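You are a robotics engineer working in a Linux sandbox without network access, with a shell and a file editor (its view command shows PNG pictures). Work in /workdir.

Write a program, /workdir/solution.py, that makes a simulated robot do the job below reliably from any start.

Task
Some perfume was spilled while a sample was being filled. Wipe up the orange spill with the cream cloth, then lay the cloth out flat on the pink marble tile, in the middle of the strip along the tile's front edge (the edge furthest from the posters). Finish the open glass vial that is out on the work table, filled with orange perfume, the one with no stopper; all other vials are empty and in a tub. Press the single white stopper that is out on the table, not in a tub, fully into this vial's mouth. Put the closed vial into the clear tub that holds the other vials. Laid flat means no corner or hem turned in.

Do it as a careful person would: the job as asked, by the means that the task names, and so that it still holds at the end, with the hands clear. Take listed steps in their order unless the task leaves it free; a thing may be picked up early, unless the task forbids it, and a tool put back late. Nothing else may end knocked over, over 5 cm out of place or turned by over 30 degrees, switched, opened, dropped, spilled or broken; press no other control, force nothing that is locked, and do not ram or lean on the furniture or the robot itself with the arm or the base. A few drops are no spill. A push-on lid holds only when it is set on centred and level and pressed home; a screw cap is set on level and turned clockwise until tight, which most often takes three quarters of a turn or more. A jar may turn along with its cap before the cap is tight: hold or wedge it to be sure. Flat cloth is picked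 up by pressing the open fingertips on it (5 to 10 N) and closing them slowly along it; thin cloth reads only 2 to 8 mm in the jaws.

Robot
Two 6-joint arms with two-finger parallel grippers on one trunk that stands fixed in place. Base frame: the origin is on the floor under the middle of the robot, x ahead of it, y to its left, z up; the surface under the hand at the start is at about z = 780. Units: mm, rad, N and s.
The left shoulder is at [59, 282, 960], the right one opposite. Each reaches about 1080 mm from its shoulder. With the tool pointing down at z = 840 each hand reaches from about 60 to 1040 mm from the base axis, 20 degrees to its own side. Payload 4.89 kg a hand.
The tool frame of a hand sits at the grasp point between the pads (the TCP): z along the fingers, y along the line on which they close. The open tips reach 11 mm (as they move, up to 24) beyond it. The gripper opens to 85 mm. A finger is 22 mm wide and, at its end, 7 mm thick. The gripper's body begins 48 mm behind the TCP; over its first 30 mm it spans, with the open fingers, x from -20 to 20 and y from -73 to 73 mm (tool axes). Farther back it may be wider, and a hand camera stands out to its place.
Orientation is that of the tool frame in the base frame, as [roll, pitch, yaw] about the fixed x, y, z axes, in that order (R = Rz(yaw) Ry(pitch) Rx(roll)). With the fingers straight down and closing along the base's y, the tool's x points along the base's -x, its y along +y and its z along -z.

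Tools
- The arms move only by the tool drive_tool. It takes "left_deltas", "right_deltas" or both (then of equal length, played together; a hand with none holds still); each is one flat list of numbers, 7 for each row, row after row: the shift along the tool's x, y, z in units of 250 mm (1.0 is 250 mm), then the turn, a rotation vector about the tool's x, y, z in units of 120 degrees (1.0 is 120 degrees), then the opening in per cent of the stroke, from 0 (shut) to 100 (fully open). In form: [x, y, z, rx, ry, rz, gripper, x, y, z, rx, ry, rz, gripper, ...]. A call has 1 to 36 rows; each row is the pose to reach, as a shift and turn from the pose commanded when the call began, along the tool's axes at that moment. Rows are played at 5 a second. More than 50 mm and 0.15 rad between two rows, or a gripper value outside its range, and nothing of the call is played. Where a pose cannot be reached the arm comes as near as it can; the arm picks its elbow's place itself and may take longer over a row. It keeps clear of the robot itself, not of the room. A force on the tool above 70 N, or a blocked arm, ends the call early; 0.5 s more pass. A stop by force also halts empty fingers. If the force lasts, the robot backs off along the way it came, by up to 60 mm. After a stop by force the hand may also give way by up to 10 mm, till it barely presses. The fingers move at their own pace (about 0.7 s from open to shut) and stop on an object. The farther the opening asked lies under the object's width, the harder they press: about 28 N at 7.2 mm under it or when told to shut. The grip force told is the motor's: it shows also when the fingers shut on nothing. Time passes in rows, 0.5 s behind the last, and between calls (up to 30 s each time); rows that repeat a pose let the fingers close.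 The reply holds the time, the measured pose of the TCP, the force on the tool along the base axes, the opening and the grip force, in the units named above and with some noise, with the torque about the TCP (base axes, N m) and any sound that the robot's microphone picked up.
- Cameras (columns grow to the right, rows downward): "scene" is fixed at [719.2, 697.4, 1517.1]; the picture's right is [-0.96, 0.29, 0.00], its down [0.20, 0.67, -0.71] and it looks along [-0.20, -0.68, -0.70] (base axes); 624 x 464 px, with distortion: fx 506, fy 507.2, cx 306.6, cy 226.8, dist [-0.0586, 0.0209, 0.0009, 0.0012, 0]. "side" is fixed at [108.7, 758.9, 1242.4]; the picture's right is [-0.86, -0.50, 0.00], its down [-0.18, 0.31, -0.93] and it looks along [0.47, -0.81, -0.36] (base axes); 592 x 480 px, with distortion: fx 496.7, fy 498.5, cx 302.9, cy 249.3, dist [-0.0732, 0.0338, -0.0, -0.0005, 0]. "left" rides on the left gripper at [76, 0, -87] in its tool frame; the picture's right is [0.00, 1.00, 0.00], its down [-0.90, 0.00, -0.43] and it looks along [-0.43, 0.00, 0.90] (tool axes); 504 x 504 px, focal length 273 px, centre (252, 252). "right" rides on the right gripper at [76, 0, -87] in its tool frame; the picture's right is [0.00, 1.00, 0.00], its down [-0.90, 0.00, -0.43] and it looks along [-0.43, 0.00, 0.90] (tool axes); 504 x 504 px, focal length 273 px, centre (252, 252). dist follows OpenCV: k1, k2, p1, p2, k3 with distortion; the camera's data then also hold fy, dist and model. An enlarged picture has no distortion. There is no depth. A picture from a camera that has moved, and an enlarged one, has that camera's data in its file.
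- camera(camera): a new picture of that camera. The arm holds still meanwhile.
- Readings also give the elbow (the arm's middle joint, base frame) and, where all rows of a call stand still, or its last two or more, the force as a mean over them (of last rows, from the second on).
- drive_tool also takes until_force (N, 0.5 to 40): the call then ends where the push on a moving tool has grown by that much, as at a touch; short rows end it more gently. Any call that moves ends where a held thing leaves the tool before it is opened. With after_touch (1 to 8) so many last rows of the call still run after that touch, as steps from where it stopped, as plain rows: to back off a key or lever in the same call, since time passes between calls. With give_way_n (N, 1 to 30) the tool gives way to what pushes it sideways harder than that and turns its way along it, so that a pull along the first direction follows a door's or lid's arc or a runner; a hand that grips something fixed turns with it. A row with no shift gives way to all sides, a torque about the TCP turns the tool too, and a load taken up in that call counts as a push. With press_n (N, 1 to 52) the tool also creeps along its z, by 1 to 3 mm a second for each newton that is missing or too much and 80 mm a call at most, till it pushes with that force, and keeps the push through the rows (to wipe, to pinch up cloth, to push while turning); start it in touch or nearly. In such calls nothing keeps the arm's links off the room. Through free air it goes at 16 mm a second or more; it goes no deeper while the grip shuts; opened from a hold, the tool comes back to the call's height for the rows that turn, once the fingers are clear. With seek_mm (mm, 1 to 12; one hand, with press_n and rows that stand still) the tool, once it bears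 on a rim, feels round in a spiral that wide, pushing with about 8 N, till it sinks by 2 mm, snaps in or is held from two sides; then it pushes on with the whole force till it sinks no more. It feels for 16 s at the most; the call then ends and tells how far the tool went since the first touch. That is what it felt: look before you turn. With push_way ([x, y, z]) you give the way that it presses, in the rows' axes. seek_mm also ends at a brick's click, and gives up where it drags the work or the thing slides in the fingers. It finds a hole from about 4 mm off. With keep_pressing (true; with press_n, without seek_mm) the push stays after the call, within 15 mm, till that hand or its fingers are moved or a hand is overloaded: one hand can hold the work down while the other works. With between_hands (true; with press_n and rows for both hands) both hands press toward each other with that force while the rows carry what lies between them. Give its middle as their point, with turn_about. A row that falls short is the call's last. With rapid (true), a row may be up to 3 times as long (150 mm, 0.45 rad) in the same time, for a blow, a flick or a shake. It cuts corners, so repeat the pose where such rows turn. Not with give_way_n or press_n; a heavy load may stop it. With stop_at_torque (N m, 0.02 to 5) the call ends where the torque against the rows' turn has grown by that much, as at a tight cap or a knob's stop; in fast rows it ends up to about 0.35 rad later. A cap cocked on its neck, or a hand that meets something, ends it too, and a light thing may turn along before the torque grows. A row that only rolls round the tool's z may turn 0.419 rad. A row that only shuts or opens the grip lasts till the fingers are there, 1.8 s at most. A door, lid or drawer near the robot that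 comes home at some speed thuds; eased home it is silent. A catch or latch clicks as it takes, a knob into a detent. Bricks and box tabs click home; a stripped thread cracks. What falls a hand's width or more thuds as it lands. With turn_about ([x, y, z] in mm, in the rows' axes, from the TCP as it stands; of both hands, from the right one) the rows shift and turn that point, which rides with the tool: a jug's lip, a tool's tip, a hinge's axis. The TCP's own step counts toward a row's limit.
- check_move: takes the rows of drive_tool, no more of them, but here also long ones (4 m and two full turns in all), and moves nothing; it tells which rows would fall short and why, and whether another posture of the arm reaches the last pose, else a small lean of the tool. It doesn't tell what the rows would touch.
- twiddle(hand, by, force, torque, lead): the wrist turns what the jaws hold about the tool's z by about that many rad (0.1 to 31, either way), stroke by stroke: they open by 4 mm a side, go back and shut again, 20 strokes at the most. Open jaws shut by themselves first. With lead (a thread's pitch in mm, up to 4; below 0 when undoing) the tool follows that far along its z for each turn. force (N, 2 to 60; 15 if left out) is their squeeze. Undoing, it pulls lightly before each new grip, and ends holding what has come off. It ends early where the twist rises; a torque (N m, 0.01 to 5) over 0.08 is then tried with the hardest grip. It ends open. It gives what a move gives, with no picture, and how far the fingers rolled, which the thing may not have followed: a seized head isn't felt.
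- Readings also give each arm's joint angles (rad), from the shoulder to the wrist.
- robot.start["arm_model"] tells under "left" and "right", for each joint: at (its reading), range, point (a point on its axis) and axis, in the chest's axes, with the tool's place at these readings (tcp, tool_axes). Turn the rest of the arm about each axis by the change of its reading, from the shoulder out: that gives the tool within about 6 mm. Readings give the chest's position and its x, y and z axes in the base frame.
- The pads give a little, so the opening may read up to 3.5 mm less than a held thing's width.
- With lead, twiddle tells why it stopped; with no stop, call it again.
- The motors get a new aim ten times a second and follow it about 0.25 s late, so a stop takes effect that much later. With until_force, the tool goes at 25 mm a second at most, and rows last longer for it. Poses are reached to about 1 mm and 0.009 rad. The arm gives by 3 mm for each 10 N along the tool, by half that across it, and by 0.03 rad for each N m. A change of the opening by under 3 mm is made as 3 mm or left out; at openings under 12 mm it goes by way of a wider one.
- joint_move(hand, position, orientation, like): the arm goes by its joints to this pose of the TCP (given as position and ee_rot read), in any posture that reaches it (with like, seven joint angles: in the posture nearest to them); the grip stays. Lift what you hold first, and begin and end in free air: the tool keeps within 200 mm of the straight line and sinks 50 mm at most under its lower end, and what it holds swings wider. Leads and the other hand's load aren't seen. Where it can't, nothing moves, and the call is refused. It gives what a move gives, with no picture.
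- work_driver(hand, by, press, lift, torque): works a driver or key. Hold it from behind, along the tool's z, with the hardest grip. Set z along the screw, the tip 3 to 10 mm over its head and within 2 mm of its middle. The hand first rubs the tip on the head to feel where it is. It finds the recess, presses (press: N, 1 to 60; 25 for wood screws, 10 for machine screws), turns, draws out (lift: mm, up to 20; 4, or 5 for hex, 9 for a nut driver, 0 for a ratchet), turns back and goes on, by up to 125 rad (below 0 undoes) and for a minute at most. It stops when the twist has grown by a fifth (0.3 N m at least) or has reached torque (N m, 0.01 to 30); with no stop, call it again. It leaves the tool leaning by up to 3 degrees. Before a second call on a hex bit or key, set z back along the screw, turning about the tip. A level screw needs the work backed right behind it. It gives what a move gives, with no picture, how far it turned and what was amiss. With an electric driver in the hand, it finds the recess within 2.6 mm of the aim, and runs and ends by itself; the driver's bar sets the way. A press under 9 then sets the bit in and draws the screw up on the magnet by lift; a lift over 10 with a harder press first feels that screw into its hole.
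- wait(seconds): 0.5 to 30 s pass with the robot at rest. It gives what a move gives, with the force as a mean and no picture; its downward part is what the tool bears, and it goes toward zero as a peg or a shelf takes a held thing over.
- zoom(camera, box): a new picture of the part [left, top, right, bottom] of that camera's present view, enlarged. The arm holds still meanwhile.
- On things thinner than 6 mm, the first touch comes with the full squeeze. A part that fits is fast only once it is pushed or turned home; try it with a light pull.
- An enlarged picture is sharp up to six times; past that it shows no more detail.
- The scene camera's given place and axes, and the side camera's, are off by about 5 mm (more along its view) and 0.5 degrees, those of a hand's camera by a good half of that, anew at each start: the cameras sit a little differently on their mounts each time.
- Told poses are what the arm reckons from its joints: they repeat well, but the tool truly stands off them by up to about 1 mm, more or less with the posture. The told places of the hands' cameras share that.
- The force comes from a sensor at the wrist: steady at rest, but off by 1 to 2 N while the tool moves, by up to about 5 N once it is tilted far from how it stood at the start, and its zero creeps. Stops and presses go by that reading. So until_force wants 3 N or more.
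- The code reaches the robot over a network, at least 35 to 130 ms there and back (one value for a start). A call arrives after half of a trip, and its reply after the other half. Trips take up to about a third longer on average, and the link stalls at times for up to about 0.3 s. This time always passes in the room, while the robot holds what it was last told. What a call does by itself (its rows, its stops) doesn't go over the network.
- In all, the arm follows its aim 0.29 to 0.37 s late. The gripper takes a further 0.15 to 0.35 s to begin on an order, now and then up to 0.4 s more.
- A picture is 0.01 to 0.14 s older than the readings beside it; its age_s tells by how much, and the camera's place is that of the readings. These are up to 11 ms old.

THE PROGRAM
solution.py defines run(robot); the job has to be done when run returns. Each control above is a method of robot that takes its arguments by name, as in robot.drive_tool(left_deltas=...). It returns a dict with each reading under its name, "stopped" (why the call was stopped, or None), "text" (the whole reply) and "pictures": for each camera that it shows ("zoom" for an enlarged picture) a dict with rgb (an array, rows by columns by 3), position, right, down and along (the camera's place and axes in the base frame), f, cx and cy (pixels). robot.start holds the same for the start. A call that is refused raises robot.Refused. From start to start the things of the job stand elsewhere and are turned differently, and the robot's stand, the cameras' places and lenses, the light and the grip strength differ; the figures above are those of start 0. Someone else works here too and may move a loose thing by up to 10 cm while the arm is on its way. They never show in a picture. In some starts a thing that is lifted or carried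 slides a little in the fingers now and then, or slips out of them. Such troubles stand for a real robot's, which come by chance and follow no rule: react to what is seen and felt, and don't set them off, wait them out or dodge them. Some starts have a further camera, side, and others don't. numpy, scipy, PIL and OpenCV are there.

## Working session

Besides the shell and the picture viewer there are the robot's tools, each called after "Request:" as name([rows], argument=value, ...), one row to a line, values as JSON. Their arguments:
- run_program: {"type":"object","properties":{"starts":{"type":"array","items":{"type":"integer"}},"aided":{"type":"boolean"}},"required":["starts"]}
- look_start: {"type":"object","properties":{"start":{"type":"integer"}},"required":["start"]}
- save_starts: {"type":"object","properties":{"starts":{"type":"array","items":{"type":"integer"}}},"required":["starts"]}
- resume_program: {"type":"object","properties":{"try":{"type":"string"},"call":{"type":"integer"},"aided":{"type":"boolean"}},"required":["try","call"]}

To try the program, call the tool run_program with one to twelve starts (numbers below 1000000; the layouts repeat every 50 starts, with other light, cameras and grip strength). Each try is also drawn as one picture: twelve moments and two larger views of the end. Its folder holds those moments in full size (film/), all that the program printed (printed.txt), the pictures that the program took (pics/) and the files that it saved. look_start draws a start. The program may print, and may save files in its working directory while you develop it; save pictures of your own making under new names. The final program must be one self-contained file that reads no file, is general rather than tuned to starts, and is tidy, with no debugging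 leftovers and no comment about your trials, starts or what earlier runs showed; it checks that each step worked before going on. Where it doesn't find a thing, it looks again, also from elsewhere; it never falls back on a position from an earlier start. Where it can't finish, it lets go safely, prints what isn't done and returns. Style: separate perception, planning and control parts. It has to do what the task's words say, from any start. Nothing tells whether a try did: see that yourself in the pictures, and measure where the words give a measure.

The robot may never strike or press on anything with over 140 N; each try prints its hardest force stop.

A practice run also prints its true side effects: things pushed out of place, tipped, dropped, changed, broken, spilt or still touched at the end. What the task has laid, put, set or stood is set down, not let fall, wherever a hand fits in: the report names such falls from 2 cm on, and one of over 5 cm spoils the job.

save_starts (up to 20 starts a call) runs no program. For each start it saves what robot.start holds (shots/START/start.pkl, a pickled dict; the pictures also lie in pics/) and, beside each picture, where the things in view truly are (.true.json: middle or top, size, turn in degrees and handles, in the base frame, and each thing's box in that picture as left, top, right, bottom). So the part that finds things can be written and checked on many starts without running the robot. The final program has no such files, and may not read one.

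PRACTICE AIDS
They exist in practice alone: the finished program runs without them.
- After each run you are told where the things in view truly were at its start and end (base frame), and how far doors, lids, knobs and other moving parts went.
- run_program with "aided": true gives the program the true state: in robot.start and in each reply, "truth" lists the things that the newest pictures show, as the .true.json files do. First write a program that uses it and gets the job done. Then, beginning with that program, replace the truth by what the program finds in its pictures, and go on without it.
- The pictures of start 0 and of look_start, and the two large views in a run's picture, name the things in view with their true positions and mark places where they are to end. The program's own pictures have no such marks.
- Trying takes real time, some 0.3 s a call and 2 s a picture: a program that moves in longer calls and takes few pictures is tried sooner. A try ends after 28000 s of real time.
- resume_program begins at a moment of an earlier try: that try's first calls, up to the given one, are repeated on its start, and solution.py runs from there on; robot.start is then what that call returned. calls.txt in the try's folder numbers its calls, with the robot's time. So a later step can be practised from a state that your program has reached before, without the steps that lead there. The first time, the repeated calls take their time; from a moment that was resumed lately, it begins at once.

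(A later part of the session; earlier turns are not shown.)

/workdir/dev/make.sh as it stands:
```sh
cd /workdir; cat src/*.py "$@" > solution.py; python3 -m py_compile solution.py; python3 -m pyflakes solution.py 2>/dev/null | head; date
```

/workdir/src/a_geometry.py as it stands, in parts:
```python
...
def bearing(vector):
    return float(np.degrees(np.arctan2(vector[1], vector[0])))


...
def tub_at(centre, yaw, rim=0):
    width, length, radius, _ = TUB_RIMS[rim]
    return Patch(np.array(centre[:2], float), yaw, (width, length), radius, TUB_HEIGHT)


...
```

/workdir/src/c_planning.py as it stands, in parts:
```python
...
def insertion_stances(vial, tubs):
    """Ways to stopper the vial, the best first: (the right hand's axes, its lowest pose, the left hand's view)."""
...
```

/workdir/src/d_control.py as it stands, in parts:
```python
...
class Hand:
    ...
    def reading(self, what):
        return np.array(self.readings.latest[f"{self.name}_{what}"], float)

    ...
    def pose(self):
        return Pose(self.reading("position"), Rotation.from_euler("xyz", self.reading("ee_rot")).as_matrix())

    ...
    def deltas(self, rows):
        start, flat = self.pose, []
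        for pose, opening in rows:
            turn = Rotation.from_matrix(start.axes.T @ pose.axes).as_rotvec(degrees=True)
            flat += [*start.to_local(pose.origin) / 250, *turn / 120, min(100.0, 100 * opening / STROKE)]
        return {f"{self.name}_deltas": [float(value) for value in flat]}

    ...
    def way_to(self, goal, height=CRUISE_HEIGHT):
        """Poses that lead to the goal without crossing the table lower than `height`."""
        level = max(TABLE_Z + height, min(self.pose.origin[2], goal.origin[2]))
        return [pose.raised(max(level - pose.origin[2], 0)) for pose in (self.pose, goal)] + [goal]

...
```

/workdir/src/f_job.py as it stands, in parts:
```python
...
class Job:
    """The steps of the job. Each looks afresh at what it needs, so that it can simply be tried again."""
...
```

Request:
run_program(starts=[40,41,42,43,44,45,46,47,48,49])

```text
start 40: the program ran to its end; ended at 261 s after 170 calls; force stops 0; side effects: none; picture: runs/027_start40/film.png
truly, at the start (base frame, mm): cleaning cloth middle [804.0, -35.0, 784.0], its own corners [[751.0, 41.0, 785.0], [723.0, -76.0, 783.0], [856.0, -110.0, 784.0], [883.0, 4.0, 786.0]], 98% lying open; pink tile front edge top [680.0, -50.0, 780.0], turned -90.0 degrees; glass vial middle [782.0, 195.0, 798.0], turned 132.0 degrees; vial tub top [892.0, 153.0, 782.0], turned 23.0 degrees; vial stopper middle [560.0, -149.0, 783.0], turned 54.0 degrees; vial stopper middle [843.0, 179.0, 804.0], turned 178.0 degrees; vial stopper middle [794.0, -270.0, 794.0], turned -130.0 degrees; vial stopper middle [795.0, -264.0, 785.0], turned -127.0 degrees; vial stopper middle [851.0, 159.0, 804.0], turned -71.0 degrees; vial stopper middle [858.0, 206.0, 804.0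], turned 67.0 degrees; vial stopper middle [800.0, -262.0, 788.0], turned -173.0 degrees; vial stopper middle [794.0, -266.0, 789.0], turned -145.0 degrees; glass vial middle [843.0, 179.0, 800.0], turned 178.0 degrees; vial stopper middle [813.0, -262.0, 788.0], turned -118.0 degrees; vial stopper middle [859.0, 137.0, 804.0], turned 77.0 degrees; vial stopper middle [795.0, -275.0, 788.0], turned -4.0 degrees
truly, at the end (base frame, mm): cleaning cloth middle [677.0, -50.0, 782.0], its own corners [[607.0, 13.0, 785.0], [609.0, -110.0, 783.0], [746.0, -111.0, 784.0], [744.0, 9.0, 787.0]], 100% lying open; pink tile front edge top [680.0, -50.0, 780.0], turned -90.0 degrees; glass vial middle [932.0, 113.0, 800.0], turned 125.0 degrees; vial tub top [892.0, 153.0, 782.0], turned 23.0 degrees

start 41: the program ran to its end; ended at 288 s after 181 calls; force stops 0; side effects: none; picture: runs/027_start41/film.png
truly, at the start (base frame, mm): cleaning cloth middle [854.0, 65.0, 784.0], its own corners [[801.0, 141.0, 785.0], [773.0, 24.0, 783.0], [906.0, -10.0, 784.0], [933.0, 104.0, 786.0]], 98% lying open; pink tile front edge top [730.0, 50.0, 780.0], turned -90.0 degrees; glass vial middle [449.0, 158.0, 798.0], turned -6.0 degrees; vial tub top [875.0, 262.0, 782.0], turned 128.0 degrees; vial stopper middle [610.0, -49.0, 783.0], turned 54.0 degrees; vial stopper middle [844.0, -171.0, 794.0], turned -130.0 degrees; vial stopper middle [844.0, -166.0, 789.0], turned -145.0 degrees; vial stopper middle [845.0, -164.0, 785.0], turned -127.0 degrees; vial stopper middle [845.0, -175.0, 788.0], turned -4.0 degrees; vial stopper middle [856.0, -206.0, 788.0], turned -111.0 degrees; vial stopper middle [855.0, -181.0, 787.0], turned -123.0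 degrees; vial stopper middle [853.0, -200.0, 785.0], turned -36.0 degrees; vial stopper middle [868.0, -212.0, 789.0], turned -92.0 degrees; vial stopper middle [865.0, -189.0, 798.0], turned -152.0 degrees; vial stopper middle [850.0, -162.0, 788.0], turned -173.0 degrees; vial stopper middle [865.0, -223.0, 785.0], turned -85.0 degrees
truly, at the end (base frame, mm): cleaning cloth middle [728.0, 51.0, 782.0], its own corners [[657.0, 114.0, 784.0], [659.0, -9.0, 783.0], [796.0, -11.0, 784.0], [795.0, 110.0, 787.0]], 100% lying open; pink tile front edge top [730.0, 50.0, 780.0], turned -90.0 degrees; glass vial middle [903.0, 310.0, 800.0], turned -77.0 degrees; vial tub top [875.0, 262.0, 782.0], turned 128.0 degrees

start 42: the program ran to its end; ended at 265 s after 163 calls; force stops 0; side effects: none; picture: runs/027_start42/film.png
truly, at the start (base frame, mm): cleaning cloth middle [754.0, 15.0, 784.0], its own corners [[701.0, 91.0, 785.0], [673.0, -26.0, 783.0], [806.0, -60.0, 784.0], [833.0, 54.0, 786.0]], 98% lying open; pink tile front edge top [630.0, 0.0, 780.0], turned -90.0 degrees; glass vial middle [642.0, 246.0, 798.0], turned 159.0 degrees; vial tub top [845.0, 214.0, 782.0], turned 96.0 degrees; vial stopper middle [510.0, -99.0, 783.0], turned 54.0 degrees; vial stopper middle [744.0, -221.0, 794.0], turned -130.0 degrees; vial stopper middle [745.0, -214.0, 785.0], turned -127.0 degrees; vial stopper middle [744.0, -216.0, 789.0], turned -145.0 degrees; vial stopper middle [750.0, -212.0, 788.0], turned -173.0 degrees; vial stopper middle [763.0, -212.0, 788.0], turned -118.0 degrees; vial stopper middle [745.0, -225.0, 788.0], turned -4.0 degrees; vial stopper middle [765.0, -239.0, 798.0], turned -152.0 degrees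; vial stopper middle [755.0, -204.0, 794.0], turned -103.0 degrees; vial stopper middle [752.0, -220.0, 791.0], turned -58.0 degrees; vial stopper middle [756.0, -256.0, 788.0], turned -111.0 degrees; vial stopper middle [755.0, -231.0, 787.0], turned -123.0 degrees
truly, at the end (base frame, mm): cleaning cloth middle [630.0, 0.0, 782.0], its own corners [[560.0, 63.0, 785.0], [561.0, -59.0, 783.0], [698.0, -62.0, 784.0], [697.0, 59.0, 787.0]], 100% lying open; pink tile front edge top [630.0, 0.0, 780.0], turned -90.0 degrees; glass vial middle [896.0, 238.0, 800.0], turned -138.0 degrees; vial tub top [845.0, 214.0, 782.0], turned 96.0 degrees

start 43: the program ran to its end; ended at 461 s after 302 calls; force stops 0; side effects: none; picture: runs/027_start43/film.png
truly, at the start (base frame, mm): cleaning cloth middle [754.0, 15.0, 784.0], its own corners [[701.0, 91.0, 785.0], [673.0, -26.0, 783.0], [806.0, -60.0, 784.0], [833.0, 54.0, 786.0]], 98% lying open; pink tile front edge top [630.0, 0.0, 780.0], turned -90.0 degrees; glass vial middle [299.0, 116.0, 798.0], turned 158.0 degrees; vial tub top [690.0, 188.0, 782.0], turned -69.0 degrees; vial stopper middle [632.0, 205.0, 804.0], turned 133.0 degrees; vial stopper middle [626.0, 178.0, 804.0], turned -153.0 degrees; vial stopper middle [658.0, 214.0, 804.0], turned 59.0 degrees; glass vial middle [632.0, 205.0, 800.0], turned 133.0 degrees; vial stopper middle [653.0, 166.0, 804.0], turned 96.0 degrees; vial stopper middle [676.0, 221.0, 804.0], turned -15.0 degrees; glass vial middle [626.0, 178.0, 800.0], turned -153.0 degrees; vial stopper middle [676.0, 188.0, 804.0], turned 22.0 degrees; vial stopper middle [644.0, 133.0, 804.0], turned 170.0 degrees; glass vial middle [658.0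, 214.0, 800.0], turned 59.0 degrees; vial stopper middle [698.0, 228.0, 804.0], turned -163.0 degrees; vial stopper middle [697.0, 197.0, 804.0], turned -126.0 degrees
truly, at the end (base frame, mm): cleaning cloth middle [629.0, 1.0, 782.0], its own corners [[557.0, 63.0, 784.0], [561.0, -60.0, 783.0], [698.0, -60.0, 784.0], [695.0, 61.0, 787.0]], 100% lying open; pink tile front edge top [630.0, 0.0, 780.0], turned -90.0 degrees; glass vial middle [299.0, 116.0, 798.0], turned 158.0 degrees; vial tub top [690.0, 188.0, 782.0], turned -69.0 degrees
Not done: close the vial (the left hand was held up (out of reach)).
Not done: put the vial into the tub (the vial is not closed).

start 44: the program ran to its end; ended at 294 s after 178 calls; force stops 0; side effects: none; picture: runs/027_start44/film.png
truly, at the start (base frame, mm): cleaning cloth middle [804.0, 65.0, 784.0], its own corners [[751.0, 141.0, 785.0], [723.0, 24.0, 783.0], [856.0, -10.0, 784.0], [883.0, 104.0, 786.0]], 98% lying open; pink tile front edge top [680.0, 50.0, 780.0], turned -90.0 degrees; glass vial middle [563.0, 224.0, 798.0], turned -3.0 degrees; vial tub top [857.0, 258.0, 782.0], turned 33.0 degrees; vial stopper middle [560.0, -49.0, 783.0], turned 54.0 degrees; vial stopper middle [794.0, -171.0, 794.0], turned -130.0 degrees; vial stopper middle [795.0, -164.0, 785.0], turned -127.0 degrees; vial stopper middle [794.0, -166.0, 789.0], turned -145.0 degrees; vial stopper middle [800.0, -162.0, 788.0], turned -173.0 degrees; vial stopper middle [795.0, -175.0, 788.0], turned -4.0 degrees; vial stopper middle [813.0, -162.0, 788.0], turned -118.0 degrees; vial stopper middle [815.0, -189.0, 798.0], turned -152.0 degrees; vial stopper middle [805.0, -154.0, 794.0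], turned -103.0 degrees; vial stopper middle [806.0, -206.0, 788.0], turned -111.0 degrees; vial stopper middle [805.0, -181.0, 787.0], turned -123.0 degrees; vial stopper middle [802.0, -170.0, 791.0], turned -58.0 degrees
truly, at the end (base frame, mm): cleaning cloth middle [677.0, 50.0, 782.0], its own corners [[606.0, 113.0, 784.0], [608.0, -10.0, 783.0], [746.0, -11.0, 784.0], [743.0, 110.0, 787.0]], 100% lying open; pink tile front edge top [680.0, 50.0, 780.0], turned -90.0 degrees; glass vial middle [903.0, 224.0, 800.0], turned 0.0 degrees; vial tub top [857.0, 258.0, 782.0], turned 33.0 degrees

start 45: the program ran to its end; ended at 259 s after 177 calls; force stops 0; side effects: none; picture: runs/027_start45/film.png
truly, at the start (base frame, mm): cleaning cloth middle [754.0, -35.0, 784.0], its own corners [[701.0, 41.0, 785.0], [673.0, -76.0, 783.0], [806.0, -110.0, 784.0], [833.0, 4.0, 786.0]], 98% lying open; pink tile front edge top [630.0, -50.0, 780.0], turned -90.0 degrees; glass vial middle [407.0, 151.0, 798.0], turned -173.0 degrees; vial tub top [641.0, 164.0, 782.0], turned 7.0 degrees; vial stopper middle [744.0, -271.0, 794.0], turned -130.0 degrees; vial stopper middle [744.0, -266.0, 789.0], turned -145.0 degrees; vial stopper middle [745.0, -275.0, 788.0], turned -4.0 degrees; vial stopper middle [745.0, -264.0, 785.0], turned -127.0 degrees; vial stopper middle [765.0, -289.0, 798.0], turned -152.0 degrees; vial stopper middle [756.0, -306.0, 788.0], turned -111.0 degrees; vial stopper middle [768.0, -312.0, 789.0], turned -92.0 degrees; vial stopper middle [755.0, -281.0, 787.0], turned -123.0 degrees; vial stopper middle [753.0, -300.0, 785.0], turned -36.0 degrees; cotton bud middle [775.0, -279.0, 802.0], turned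 -138.0 degrees; vial stopper middle [765.0, -323.0, 785.0], turned -85.0 degrees; vial stopper middle [750.0, -262.0, 788.0], turned -173.0 degrees
truly, at the end (base frame, mm): cleaning cloth middle [629.0, -50.0, 783.0], its own corners [[558.0, 13.0, 785.0], [560.0, -110.0, 783.0], [697.0, -111.0, 784.0], [695.0, 9.0, 787.0]], 100% lying open; pink tile front edge top [630.0, -50.0, 780.0], turned -90.0 degrees; glass vial middle [669.0, 115.0, 800.0], turned 175.0 degrees; vial tub top [641.0, 164.0, 782.0], turned 7.0 degrees

start 46: the program ran to its end; ended at 295 s after 185 calls; force stops 0; side effects: none; picture: runs/027_start46/film.png
truly, at the start (base frame, mm): cleaning cloth middle [854.0, 15.0, 784.0], its own corners [[801.0, 91.0, 785.0], [773.0, -26.0, 783.0], [906.0, -60.0, 784.0], [933.0, 54.0, 786.0]], 98% lying open; pink tile front edge top [730.0, 0.0, 780.0], turned -90.0 degrees; glass vial middle [420.0, 95.0, 798.0], turned -50.0 degrees; vial tub top [929.0, 196.0, 782.0], turned 121.0 degrees; vial stopper middle [610.0, -99.0, 783.0], turned 54.0 degrees; vial stopper middle [844.0, -221.0, 794.0], turned -130.0 degrees; vial stopper middle [845.0, -214.0, 785.0], turned -127.0 degrees; vial stopper middle [860.0, 190.0, 804.0], turned 128.0 degrees; vial stopper middle [844.0, -216.0, 789.0], turned -145.0 degrees; vial stopper middle [850.0, -212.0, 788.0], turned -173.0 degrees; vial stopper middle [845.0, -225.0, 788.0], turned -4.0 degrees; glass vial middle [860.0, 190.0, 800.0], turned 128.0 degrees; vial stopper middle [863.0, -212.0, 788.0], turned -118.0 degrees; vial stopper middle [856.0, -256.0, 788.0], turned -111.0 degrees; vial stopper middle [855.0, -231.0, 787.0], turned -123.0 degrees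; vial stopper middle [865.0, -239.0, 798.0], turned -152.0 degrees
truly, at the end (base frame, mm): cleaning cloth middle [728.0, 0.0, 782.0], its own corners [[657.0, 63.0, 785.0], [660.0, -60.0, 782.0], [797.0, -61.0, 784.0], [794.0, 59.0, 787.0]], 100% lying open; pink tile front edge top [730.0, 0.0, 780.0], turned -90.0 degrees; glass vial middle [952.0, 211.0, 800.0], turned 32.0 degrees; vial tub top [929.0, 196.0, 782.0], turned 121.0 degrees

start 47: the program ran to its end; ended at 330 s after 196 calls; force stops 0; side effects: none; picture: runs/027_start47/film.png
truly, at the start (base frame, mm): cleaning cloth middle [804.0, 15.0, 784.0], its own corners [[751.0, 91.0, 785.0], [723.0, -26.0, 783.0], [856.0, -60.0, 784.0], [883.0, 54.0, 786.0]], 98% lying open; pink tile front edge top [680.0, 0.0, 780.0], turned -90.0 degrees; glass vial middle [566.0, -6.0, 798.0], turned 58.0 degrees; vial tub top [875.0, 234.0, 782.0], turned -85.0 degrees; vial stopper middle [811.0, 242.0, 804.0], turned -169.0 degrees; vial stopper middle [825.0, 266.0, 804.0], turned 117.0 degrees; vial stopper middle [816.0, 194.0, 804.0], turned 154.0 degrees; glass vial middle [811.0, 242.0, 800.0], turned -169.0 degrees; vial stopper middle [834.0, 223.0, 804.0], turned 80.0 degrees; glass vial middle [825.0, 266.0, 800.0], turned 117.0 degrees; glass vial middle [816.0, 194.0, 800.0], turned 154.0 degrees; vial stopper middle [852.0, 267.0, 804.0], turned 43.0 degrees; glass vial middle [834.0, 223.0, 800.0], turned 80.0 degrees; vial stopper middle [862.0, 238.0, 804.0], turned 6.0 degrees; glass vial middle [852.0, 267.0, 800.0], turned 43.0 degrees; vial stopper middle [871.0, 270.0, 804.0], turned -31.0 degrees
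truly, at the end (base frame, mm): cleaning cloth middle [677.0, -2.0, 783.0], its own corners [[604.0, 59.0, 784.0], [610.0, -63.0, 783.0], [747.0, -61.0, 784.0], [742.0, 58.0, 787.0]], 100% lying open; pink tile front edge top [680.0, 0.0, 780.0], turned -90.0 degrees; glass vial middle [824.0, 207.0, 800.0], turned 138.0 degrees; vial tub top [875.0, 234.0, 782.0], turned -85.0 degrees

start 48: the program ran to its end; ended at 312 s after 192 calls; force stops 0; side effects: none; picture: runs/027_start48/film.png
truly, at the start (base frame, mm): cleaning cloth middle [804.0, 15.0, 784.0], its own corners [[751.0, 91.0, 785.0], [723.0, -26.0, 783.0], [856.0, -60.0, 784.0], [883.0, 54.0, 786.0]], 98% lying open; pink tile front edge top [680.0, 0.0, 780.0], turned -90.0 degrees; glass vial middle [677.0, -34.0, 798.0], turned 112.0 degrees; vial tub top [841.0, 224.0, 782.0], turned 51.0 degrees; vial stopper middle [787.0, 255.0, 804.0], turned 95.0 degrees; vial stopper middle [813.0, 287.0, 804.0], turned 58.0 degrees; vial stopper middle [785.0, 224.0, 804.0], turned -154.0 degrees; vial stopper middle [813.0, 258.0, 804.0], turned 132.0 degrees; vial stopper middle [811.0, 239.0, 804.0], turned -117.0 degrees; glass vial middle [787.0, 255.0, 800.0], turned 95.0 degrees; vial stopper middle [802.0, 210.0, 804.0], turned -43.0 degrees; vial stopper middle [832.0, 264.0, 804.0], turned 169.0 degrees; vial stopper middle [832.0, 245.0, 804.0], turned -80.0 degrees; glass vial middle [813.0, 287.0, 800.0], turned 58.0 degrees; glass vial middle [785.0, 224.0, 800.0], turned -154.0 degrees; vial stopper middle [829.0, 225.0, 804.0], turned -6.0 degrees
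truly, at the end (base frame, mm): cleaning cloth middle [678.0, 0.0, 782.0], its own corners [[608.0, 63.0, 785.0], [609.0, -60.0, 783.0], [746.0, -62.0, 784.0], [745.0, 58.0, 787.0]], 100% lying open; pink tile front edge top [680.0, 0.0, 780.0], turned -90.0 degrees; glass vial middle [895.0, 206.0, 800.0], turned 159.0 degrees; vial tub top [841.0, 224.0, 782.0], turned 51.0 degrees

start 49: the program ran to its end; ended at 294 s after 185 calls; force stops 0; side effects: none; picture: runs/027_start49/film.png
truly, at the start (base frame, mm): cleaning cloth middle [854.0, 15.0, 784.0], its own corners [[801.0, 91.0, 785.0], [773.0, -26.0, 783.0], [906.0, -60.0, 784.0], [933.0, 54.0, 786.0]], 98% lying open; pink tile front edge top [730.0, 0.0, 780.0], turned -90.0 degrees; glass vial middle [526.0, -75.0, 798.0], turned -31.0 degrees; vial tub top [775.0, 210.0, 782.0], turned -79.0 degrees; vial stopper middle [610.0, -99.0, 783.0], turned 54.0 degrees; vial stopper middle [844.0, -221.0, 794.0], turned -130.0 degrees; vial stopper middle [844.0, -216.0, 789.0], turned -145.0 degrees; vial stopper middle [845.0, -225.0, 788.0], turned -4.0 degrees; vial stopper middle [856.0, -256.0, 788.0], turned -111.0 degrees; vial stopper middle [845.0, -214.0, 785.0], turned -127.0 degrees; vial stopper middle [865.0, -239.0, 798.0], turned -152.0 degrees; vial stopper middle [868.0, -262.0, 789.0], turned -92.0 degrees; vial stopper middle [855.0, -231.0, 787.0], turned -123.0 degrees; vial stopper middle [853.0, -250.0, 785.0], turned -36.0 degrees; vial stopper middle [865.0, -273.0, 785.0], turned -85.0 degrees; cotton bud middle [875.0, -229.0, 802.0], turned -138.0 degrees
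truly, at the end (base frame, mm): cleaning cloth middle [728.0, 0.0, 783.0], its own corners [[657.0, 63.0, 785.0], [659.0, -60.0, 783.0], [796.0, -61.0, 784.0], [794.0, 59.0, 787.0]], 100% lying open; pink tile front edge top [730.0, 0.0, 780.0], turned -90.0 degrees; glass vial middle [729.0, 178.0, 800.0], turned 77.0 degrees; vial tub top [775.0, 210.0, 782.0], turned -79.0 degrees
```

```bash
cd /workdir; cp solution.py dev/solution_027.py; head -3 runs/027_start43/calls.txt | cut -c1-250; sed -n 85,135p runs/027_start43/calls.txt | cut -c1-260
```

```text
1 2.5 s drive_tool
2 5.6 s drive_tool
3 5.6 s zoom
85 145.0 s check_move
86 145.1 s check_move
87 145.1 s check_move
88 145.2 s check_move
89 145.2 s check_move
90 145.3 s check_move
91 145.3 s check_move
92 145.4 s check_move
93 145.4 s check_move
94 145.5 s check_move
95 145.5 s check_move
96 145.6 s check_move
97 145.6 s check_move
98 145.7 s check_move
99 145.7 s check_move
100 145.8 s check_move
101 145.8 s check_move
102 145.9 s check_move
103 145.9 s check_move
104 146.0 s check_move
105 149.1 s drive_tool
106 149.1 s check_move
107 152.6 s drive_tool
108 152.7 s zoom
109 153.1 s check_move
110 156.8 s drive_tool
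111 156.9 s zoom
112 158.5 s drive_tool
113 160.5 s drive_tool
114 163.4 s drive_tool
115 164.7 s drive_tool
116 169.6 s drive_tool
117 172.1 s drive_tool
118 173.0 s drive_tool
119 175.2 s drive_tool
120 193.1 s drive_tool
121 195.4 s drive_tool
122 197.3 s drive_tool
123 199.6 s drive_tool
124 203.8 s drive_tool
125 203.9 s check_move
126 207.2 s drive_tool
127 207.2 s zoom
128 208.1 s check_move
129 208.1 s check_move
130 208.2 s check_move
131 208.2 s check_move
132 208.2 s check_move
133 208.3 s check_move
134 208.3 s check_move
135 208.4 s check_move
```

View /workdir/runs/027_start43/film.png

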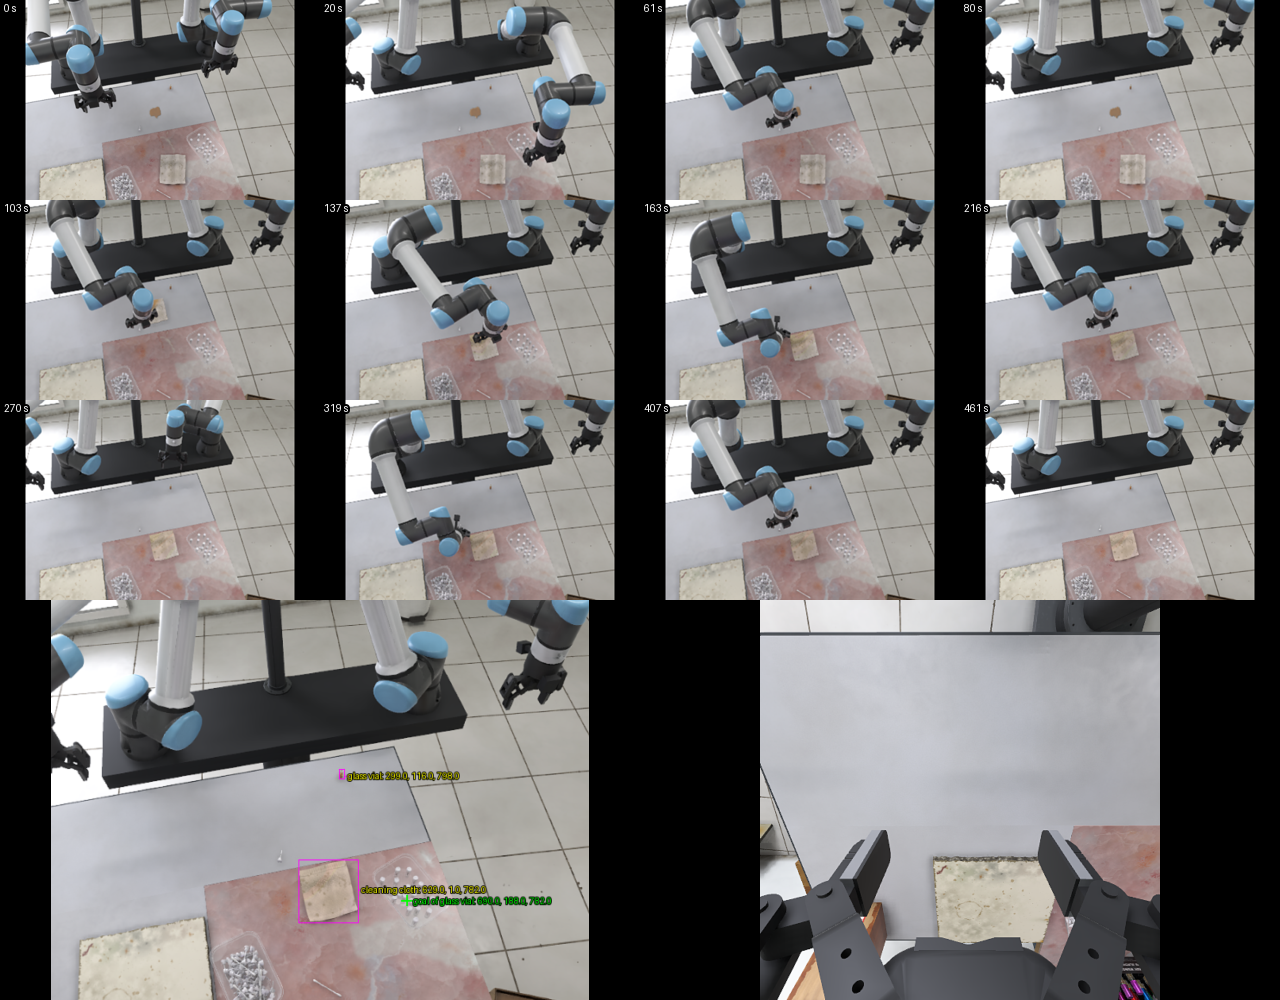

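```bash
cd /workdir; cat > dev/e43.py <<'EOF'

def run(robot):
    job = Job(robot); left, right = job.arms
    job.scene.vial = np.array([299.3, 116.0]); job.scene.tubs = [tub_at((690, 188), -69)]
    print('right', right.pose.origin, right.pose.axes[:, 2], right.reading('elbow'), right.reading('joint angles'))
    print('left', left.pose.origin, left.reading('joint angles'))
    for axes, low, watch in insertion_stances(job.scene.vial, job.scene.tubs)[:18]:
        rows = [(pose, left.opening) for pose in left.way_to(watch)]
        print(round(bearing(axes[:, 2])), round(bearing(watch.axes[:, 2])), watch.origin, robot.check_move(**left.deltas(rows))['text'][:400].replace('\n', ' | '))
EOF
bash dev/make.sh dev/log.py dev/e43.py
```

```text
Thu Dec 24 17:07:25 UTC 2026
```

Request:
resume_program(try="027_start43", call=119)

```text
start 43: the program ran to its end; ended at 176 s after 18 calls; force stops 0; side effects: stopper is still touched; picture: runs/028_start43/film.png
truly, at the start (base frame, mm): cleaning cloth middle [754.0, 15.0, 784.0], its own corners [[701.0, 91.0, 785.0], [673.0, -26.0, 783.0], [806.0, -60.0, 784.0], [833.0, 54.0, 786.0]], 98% lying open; pink tile front edge top [630.0, 0.0, 780.0], turned -90.0 degrees; glass vial middle [299.0, 116.0, 798.0], turned 158.0 degrees; vial tub top [690.0, 188.0, 782.0], turned -69.0 degrees; vial stopper middle [632.0, 205.0, 804.0], turned 133.0 degrees; vial stopper middle [626.0, 178.0, 804.0], turned -153.0 degrees; vial stopper middle [658.0, 214.0, 804.0], turned 59.0 degrees; glass vial middle [632.0, 205.0, 800.0], turned 133.0 degrees; vial stopper middle [653.0, 166.0, 804.0], turned 96.0 degrees; vial stopper middle [676.0, 221.0, 804.0], turned -15.0 degrees; glass vial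 middle [626.0, 178.0, 800.0], turned -153.0 degrees; vial stopper middle [676.0, 188.0, 804.0], turned 22.0 degrees; vial stopper middle [644.0, 133.0, 804.0], turned 170.0 degrees; glass vial middle [658.0, 214.0, 800.0], turned 59.0 degrees; vial stopper middle [698.0, 228.0, 804.0], turned -163.0 degrees; vial stopper middle [697.0, 197.0, 804.0], turned -126.0 degrees
truly, at the end (base frame, mm): cleaning cloth middle [629.0, 1.0, 782.0], its own corners [[557.0, 63.0, 784.0], [561.0, -60.0, 783.0], [698.0, -60.0, 784.0], [695.0, 61.0, 787.0]], 100% lying open; pink tile front edge top [630.0, 0.0, 780.0], turned -90.0 degrees; glass vial middle [299.0, 116.0, 798.0], turned 158.0 degrees; vial tub top [690.0, 188.0, 782.0], turned -69.0 degrees; vial stopper middle [300.0, 117.0, 848.0], turned 97.0 degrees; vial stopper middle [626.0, 178.0, 804.0], turned -153.0 degrees; glass vial middle [626.0, 178.0, 800.0], turned -153.0 degrees; vial stopper middle [644.0, 133.0, 804.0], turned 170.0 degrees; vial stopper middle [632.0, 205.0, 804.0], turned 133.0 degrees; glass vial middle [644.0, 133.0, 800.0], turned 170.0 degrees; glass vial middle [632.0, 205.0, 800.0], turned 133.0 degrees; vial stopper middle [653.0, 166.0, 804.0], turned 96.0 degrees; glass vial middle [653.0, 166.0, 800.0], turned 96.0 degrees; vial stopper middle [658.0, 214.0, 804.0], turned 59.0 degrees; glass vial middle [658.0, 214.0, 800.0], turned 59.0 degrees; vial stopper middle [676.0, 188.0, 804.0], turned 22.0 degrees
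et the robot's body; short by 181.0 mm and 0.244 rad; another posture of the arm reaches the last pose)
29 -61 [231.55 238.85 936.43] left hand would fall short: row 2, 3 (row 2: the arm would meet the robot's body; short by 132.0 mm and 0.436 rad; no clear posture reaches the last pose from here; it does with the tool turned by [0.227, 0.122, 0.0] rad about the base axes)
74 -36 [185.98 198.7  936.43] left hand would fall short: row 2, 3 (row 2: the arm would meet the robot's body; short by 186.0 mm and 0.401 rad; no clear posture reaches the last pose from here; it does with the tool turned by [0.157, 0.209, 0.0] rad about the base axes)
74 4 [159.33 106.51 936.43] every row is in reach
104 14 [163.1   82.35 936.43] every row is in reach
44 -66 [242.51 244.29 936.43] left hand would fall short: row 2, 3 (row 2: the arm would meet the robot's body; short by 122.0 mm and 0.454 rad; no clear posture reaches the last pose from here; it does with the tool turned by [0.244, 0.105, 0.0] rad about the base axes)
44 -26 [173.34 177.77 936.43] left hand would fall short: row 2, 3 (row 2: the arm can't take that pose from this posture; short by 184.0 mm and 0.332 rad; no clear posture reaches the last pose from here; it does with the tool turned by [0.122, 0.227, 0.0] rad about the base axes)
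14 -76 [265.65 252.2  936.43] left hand would fall short: row 2, 3 (row 2: the arm would meet the robot's body; short by 97.0 mm and 0.419 rad; no clear posture reaches the last pose from here; it does with the tool turned by [0.14, 0.192, -0.105] rad about the base axes)
89 -21 [168.43 166.56 936.43] left hand would fall short: row 2, 3 (row 2: the arm would meet the robot's body; short by 184.0 mm and 0.279 rad; no clear posture reaches the last pose from here; it does with the tool turned by [0.087, 0.244, 0.0] rad about the base axes)
89 19 [166.55  70.61 936.43] every row is in reach
119 29 [176.45  48.25 936.43] every row is in reach
29 -81 [277.65 254.61 936.43] left hand would fall short: row 2, 3 (row 2: the arm would meet the robot's body; short by 77.0 mm and 0.349 rad; no clear posture reaches the last pose from here; it does with the tool turned by [-0.035, 0.209, -0.157] rad about the base axes)
29 -41 [193.62 208.27 936.43] left hand would fall short: row 2, 3 (row 2: the arm would meet the robot's body; short by 181.0 mm and 0.419 rad; no clear posture reaches the last pose from here; it does with the tool turned by [0.349, 0.401, 0.0] rad about the base axes)
```

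```bash
cd /workdir && wc -l src/*.py && cat src/c_planning.py
```

```text
  222 src/a_geometry.py
  107 src/b1_view.py
  150 src/b2_fit.py
  104 src/b3_plan.py
   66 src/b4_held.py
  249 src/b5_scene.py
  246 src/c_planning.py
  242 src/d_control.py
  183 src/e_lookout.py
  456 src/f_job.py
 2025 total
# ======================================================================================
# Planning
# ======================================================================================

SHOULDERS = {"left": np.array([59.0, 282.0]), "right": np.array([59.0, -282.0])}
STOPPER_BORDER = 100.0
CLOTH_OPENING = 60.0
APPROACH_OPENING = 28.0
RELEASE_OPENING = 15.5
HELD_WIDTH = 11.5
STOPPER_PICK_TILT = -41.0
STOPPER_SET_TILT = 40.0
# The corner of the pads that goes down beside a lying stopper, and the part of the pads that holds a vial.
PAD_CORNER = np.array([-PAD_HALF_WIDTH, 0.0, tip_reach(HELD_WIDTH)])
PAD_GRIP = np.array([0.0, 0.0, tip_reach(HELD_WIDTH) - 7.0])
SHUT_TIPS = np.array([0.0, 0.0, tip_reach(0.0)])
VIAL_GRIP_HEIGHT = 34.5


def hand_shape(opening):
    """Spheres that cover the hand and its camera, in the tool frame: (centres, radii)."""
    tip, half = tip_reach(opening), opening / 2
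    finger = [(x, half + 3.75, tip - back, 5.0) for x in (-6.5, 0.0, 6.5) for back in (4, 12, 20, 28)]
    finger += [(x, half + 8.5, tip - back, 5.0) for x in (-3.0, 3.0) for back in (10, 18, 26, 34)]
    finger += [(0, half + 10, tip - 44, 14), (0, half + 26, tip - 47, 12), (0, half + 12, tip - 60, 19),
               (0, half / 2 + 38, tip - 66, 17), (0, half / 2 + 32, -72, 22)]
    body = [(0, 0, -95, 42), (0, 0, -135, 46), (0, 0, -180, 52), (0, 0, -240, 65),
            (76, 0, -100, 30), (45, 0, -125, 28), (-55, 0, -140, 32)]
    spheres = np.vstack([finger, np.array(finger) * [1, -1, 1, 1], body])
    return spheres[:, :3], spheres[:, 3]


def finger_skin(opening):
    """Points on the outside of the fingers (pads, their carriers and the links behind them), in the tool frame."""
    pads = [(x, out, back) for x in np.linspace(-PAD_HALF_WIDTH, PAD_HALF_WIDTH, 7)
            for out in (0.0, PAD_THICKNESS / 2, PAD_THICKNESS) for back in range(0, 38, 6)]
    carriers = [(x, 11.0 if back == 5 else 13.3, back) for x in (-7.5, -2.5, 2.5, 7.5) for back in range(5, 38, 4)]
    links = list(product((-13, 0, 13), range(0, 37, 6), (38, 46)))
    skin = np.array(pads + carriers + links) * [1, 1, -1] + [0, opening / 2, tip_reach(opening)]
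    return np.vstack([skin, skin * [1, -1, 1]])


def clearance(poses, opening, obstacles):
    """The least room between the hand, in any of these poses, and the obstacles."""
    centres, radii = hand_shape(opening)
    points = np.array([pose.to_world(centres) for pose in poses])
    return min((np.min(thing.gap_in_space(points) - radii) for thing in obstacles), default=np.inf)


def hand_gap(pose, opening, other_pose, other_opening):
    (centres, radii), (others, other_radii) = hand_shape(opening), hand_shape(other_opening)
    spans = np.linalg.norm(pose.to_world(centres)[:, None] - other_pose.to_world(others), axis=2)
    return np.min(spans - radii[:, None] - other_radii)


def patch_gap(patches, thing):
    """The least room, seen from above, between any of the patches and a thing."""
    return min(min(patch.gap(thing.outline(40)).min(), thing.gap(patch.outline(40)).min()) for patch in patches)


def outward_yaw(side, place):
    """The direction in which an arm reaches for this place."""
    return bearing(np.array(place[:2]) - SHOULDERS[side])


def yaws_near(yaw, span=90, step=15):
    return [yaw + change for change in sorted(range(-span, span + 1, step), key=abs)]


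def tips_at(place, height, opening, axes):
    return Pose.placing([0.0, 0.0, tip_reach(opening)], at_height(place, height), axes)


def viewing(target, span, axes, offset=0.0):
    """The pose from which the camera sees the target from `span` away, `offset` above the picture's middle."""
    return Pose.placing(CAMERA_PLACE + CAMERA_AXES @ [0.0, -offset, span], target, axes)


def work_area(strip):
    """The part of the table where the job's things can be: as wide as the tile, short of the stock at the back."""
    near, far = strip.to_local([NEAREST_WORK, strip.centre[1]])[0], STOCK_SETBACK
    return Patch(strip.to_world([(near + far) / 2, 0.0])[:2], strip.yaw, ((far - near) / 2, strip.half[1]))


def squared(cloth, centre, strip):
    """The cloth at another place, turned the short way until it is square with the tile."""
    return cloth_at(centre, cloth.yaw + wrap(strip.yaw - cloth.yaw, 90.0))


def sweep(cloth, goal):
    """The cloth at every 10 mm or 3 degrees of its way to the goal."""
    count = int(np.ceil(max(distance(cloth.centre, goal.centre) / 10, abs(goal.yaw - cloth.yaw) / 3, 2)))
    return [cloth_at(cloth.centre + share * (goal.centre - cloth.centre), cloth.yaw + share * (goal.yaw - cloth.yaw))
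            for share in np.linspace(0, 1, count + 1)]


def cloth_track(*stops):
    """The cloth all along its way through these stops."""
    return [step for start, end in zip(stops, stops[1:]) for step in sweep(start, end)[1:-1:2] + [end]]


def plan_route(cloth, goal, tubs):
    """The stops through which the cloth gets to the goal without meeting a tub; None if there is no way."""
    way, turn = goal.centre - cloth.centre, goal.yaw - cloth.yaw
    aside = heading(bearing(way) + 90)[:2]
    detours = [[cloth_at(cloth.centre + share * way + side * offset * aside, cloth.yaw + share * turn)]
               for offset, side, share in product((20, 45, 80, 120), (-1, 1), (0.25, 0.5, 0.75))]
    for detour in [[]] + detours:
        track = cloth_track(cloth, *detour, goal)
        if all(patch_gap(track, tub) > min(patch_gap([cloth, goal], tub), 0) - 6 for tub in tubs):
            return detour + [goal]
    return None


def plan_pull(cloth, goal, obstacles):
    """Poses in which the fingertips draw the cloth to the goal by its leading side, so that it can't ruck up."""
    way = bearing(goal.centre - cloth.centre) - (goal.yaw - cloth.yaw) / 2
    across = wrap(way, 180.0)
    for yaw in yaws_near(across, 90, 30):
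        for lead in range(40, -1, -5):
            start = tips_at(at_height(cloth.centre, 0) + lead * heading(way), 2.0, CLOTH_OPENING, attitude(yaw))
            tips = start.to_world([[0, side * (CLOTH_OPENING + PAD_THICKNESS) / 2, 0] for side in (-1, 1)])
            if cloth.gap(tips).max() < -16:
                break
        held = Pose(cloth.frame.to_local(start.origin), cloth.frame.axes.T @ start.axes)
        poses = [step.frame.carrying(held) for step in sweep(cloth, goal)]
        if clearance(poses, CLOTH_OPENING, obstacles) > 4:
            return poses
    return None


def parking_spots(thing, room, keep_off, cloth, area):
    """Places, the nearest first, that leave the wanted room to each group of patches and can be reached low down.

    `room` lists (patches, gap) pairs; `keep_off` are the things that the way there must go round.
    """
    grid = np.moveaxis(np.mgrid[-300:301:10, -300:301:10], 0, -1).reshape(-1, 2) + thing.centre
    local = area.to_local(grid)
    good = (area.gap(grid) < -50) & (grid[:, 0] > min(thing.centre[0], 450)) & (local[:, 0] < area.half[0] - 240)
    for patches, gap in room:
        for patch in patches:
            good &= patch.gap(grid) > gap
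    ways = np.linspace(thing.centre, grid, 40)
    for other, gap in [(other, 40.0) for other in keep_off] + [(cloth, 25.0)]:
        good &= other.gap(ways).min(axis=0) > min(gap, other.gap(thing.centre)) - 1
    return distinct([(spot, -distance(spot, thing.centre)) for spot in grid[good]], lambda spot: spot, 35)


def stopper_turns(stopper):
    """Ways to turn a lying stopper's wand toward the robot, as far as the wrist allows: (the hand's yaw, the turn)."""
    wanted = wrap(180 - bearing(stopper.axis))
    yaws = [yaw for yaw in wrap(bearing(stopper.axis), 180.0) + np.array([0, -180, 180]) if abs(yaw) < 120]
    turns = [(yaw, float(np.clip(yaw + wanted, -100, 100)) - yaw) for yaw in yaws]
    return sorted(turns, key=lambda turn: abs(turn[1] - wanted))


def pinch_on_head(stopper, yaw):
    """The upright hand round a lying stopper's head."""
    return tips_at(stopper.point(0.0), 1.0, HELD_WIDTH, attitude(yaw))


def pinch_at_slant(stopper, along):
    """The slanting hand round a lying stopper's head, from where a turn of the wrist stands it upright."""
    axes = attitude(wrap(bearing(stopper.axis) + 180), STOPPER_PICK_TILT)
    return Pose.placing(PAD_CORNER, at_height(stopper.point(along), 0.0), axes)


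def over_vial(held, axes, vial, along, height):
    """The pose in which the held stopper hangs upright with its point `along` at `height` over the vial."""
    return Pose.placing(held.point(along), at_height(vial, height), turn_onto(axes @ held.axis, -UP) @ axes)


def sight_gap(camera, target, obstacles, beyond):
    """The least room between the obstacles and the line of sight to a target, carried on by `beyond`."""
    line = np.linspace(camera, target + beyond * unit(target - camera), 60)
    line = line[line[:, 2] > TABLE_Z]
    return min((thing.gap_in_space(line).min() for thing in obstacles), default=np.inf)


def insertion_stances(vial, tubs):
    """Ways to stopper the vial, the best first: (the right hand's axes, its lowest pose, the left hand's view)."""
    stances = []
    for yaw in yaws_near(outward_yaw("right", vial), 75):
        axes = attitude(yaw, STOPPER_SET_TILT)
        low = Pose.placing(PAD_CORNER, at_height(vial, CLOSED_HEIGHT) + 6 * heading(yaw), axes)
        path = [low, low.raised(40), low.shifted(-40 * axes[:, 2] + 20 * UP)]
        if clearance(path, APPROACH_OPENING, tubs) < 8:
            continue
        for turn in (-90, -110, -70):
            watch = viewing(at_height(vial, 40), 290, attitude(yaw + turn, 35))
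            eyes = [pose.to_world(CAMERA_PLACE) for pose in (path[1], watch)]
            if min(hand_gap(pose, APPROACH_OPENING, watch, STROKE) for pose in path) < 25 \
                    or min(sight_gap(eye, at_height(vial, 5), tubs, 0) for eye in eyes) < 2:
                continue
            cluttered = sum(sight_gap(eye, at_height(vial, 55), tubs, 300) < 10 for eye in eyes)
            awkward = abs(yaw - outward_yaw("right", vial)) + 1.5 * abs(turn + 90) + max(-90 - yaw - turn, 0)
            stances.append((awkward + 60 * cluttered, axes, low, watch))
    return [stance[1:] for stance in sorted(stances, key=lambda stance: stance[0])]


def on_head(place, axes, floor=0.0):
    """The hand with its shut fingertips on the closed vial."""
    return tips_at(place, floor + CLOSED_HEIGHT, 0.0, axes)


def vial_grip(place, axes, floor=0.0):
    return Pose.placing(PAD_GRIP, at_height(place, floor + VIAL_GRIP_HEIGHT), axes)


def tub_inside(height):
    """The free room in a tub at this height, in its own frame."""
    share = height / TUB_HEIGHT
    return Patch(np.zeros(2), 0.0, (45.5 + TUB_FLARE * share, 71.5 + TUB_FLARE * share), 14.0 + 8.0 * share)


def plan_stowing(tub, heads, litter, area):
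    """Ways to stand the vial among the others, the roomiest first: (its place, the hand's yaw, its tilt).

    Only places above the table are taken, as the tub may overhang its edge.
    """
    grid = np.moveaxis(np.mgrid[-140:140:0.5, -140:140:0.5], 0, -1)
    to_heads = cKDTree(np.vstack([heads, [[1e3, 1e3]]])).query(grid)[0] - VIAL_RADIUS
    to_walls = -tub_inside(TUB_HEIGHT).gap(grid)

    def read(chart, points):
        return chart[tuple(np.moveaxis(np.round((points + 140) * 2).astype(int), -1, 0))]

    spots = np.moveaxis(np.mgrid[-38:39, -64:65], 0, -1).reshape(-1, 2)
    to_litter = cKDTree(np.vstack([litter, [[1e3, 1e3]]])).query(spots)[0]
    room = np.min([read(to_heads, spots) - 2.0, np.maximum(to_litter, 5.0), -tub_inside(0).gap(spots)], axis=0)
    room = room - VIAL_RADIUS + np.minimum(-5 - area.gap(tub.to_world(spots)), 0)
    spots, room = spots[room > -1], room[room > -1]
    choices, skin = [], finger_skin(RELEASE_OPENING - 1)
    for tilt, yaw in product((0, 8, 16, 24), range(-90, 91, 5)):
        points = vial_grip(tub.centre, attitude(yaw, tilt), TUB_FLOOR_HEIGHT).to_world(skin)
        heights, flat = points[:, 2] - TABLE_Z, tub.to_local(points)
        low, inside = heights < TUB_FLOOR_HEIGHT + CLOSED_HEIGHT + 1.5, heights < TUB_HEIGHT + 4
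        flare = TUB_FLARE * np.maximum(1 - heights[inside] / TUB_HEIGHT, 0)
        total = np.min([room, read(to_heads, spots[:, None] + flat[low]).min(axis=1),
                        (read(to_walls, spots[:, None] + flat[inside]) - flare).min(axis=1) - 2], axis=0)
        good = [(index, total[index]) for index in np.flatnonzero(total > -1)]
        choices += [(total[index] - tilt / 24, tub.to_world(spots[index])[:2], yaw, tilt)
                    for index in distinct(good, lambda index: spots[index], 15)]
    return [choice[1:] for choice in sorted(choices, key=lambda choice: -choice[0])]
```

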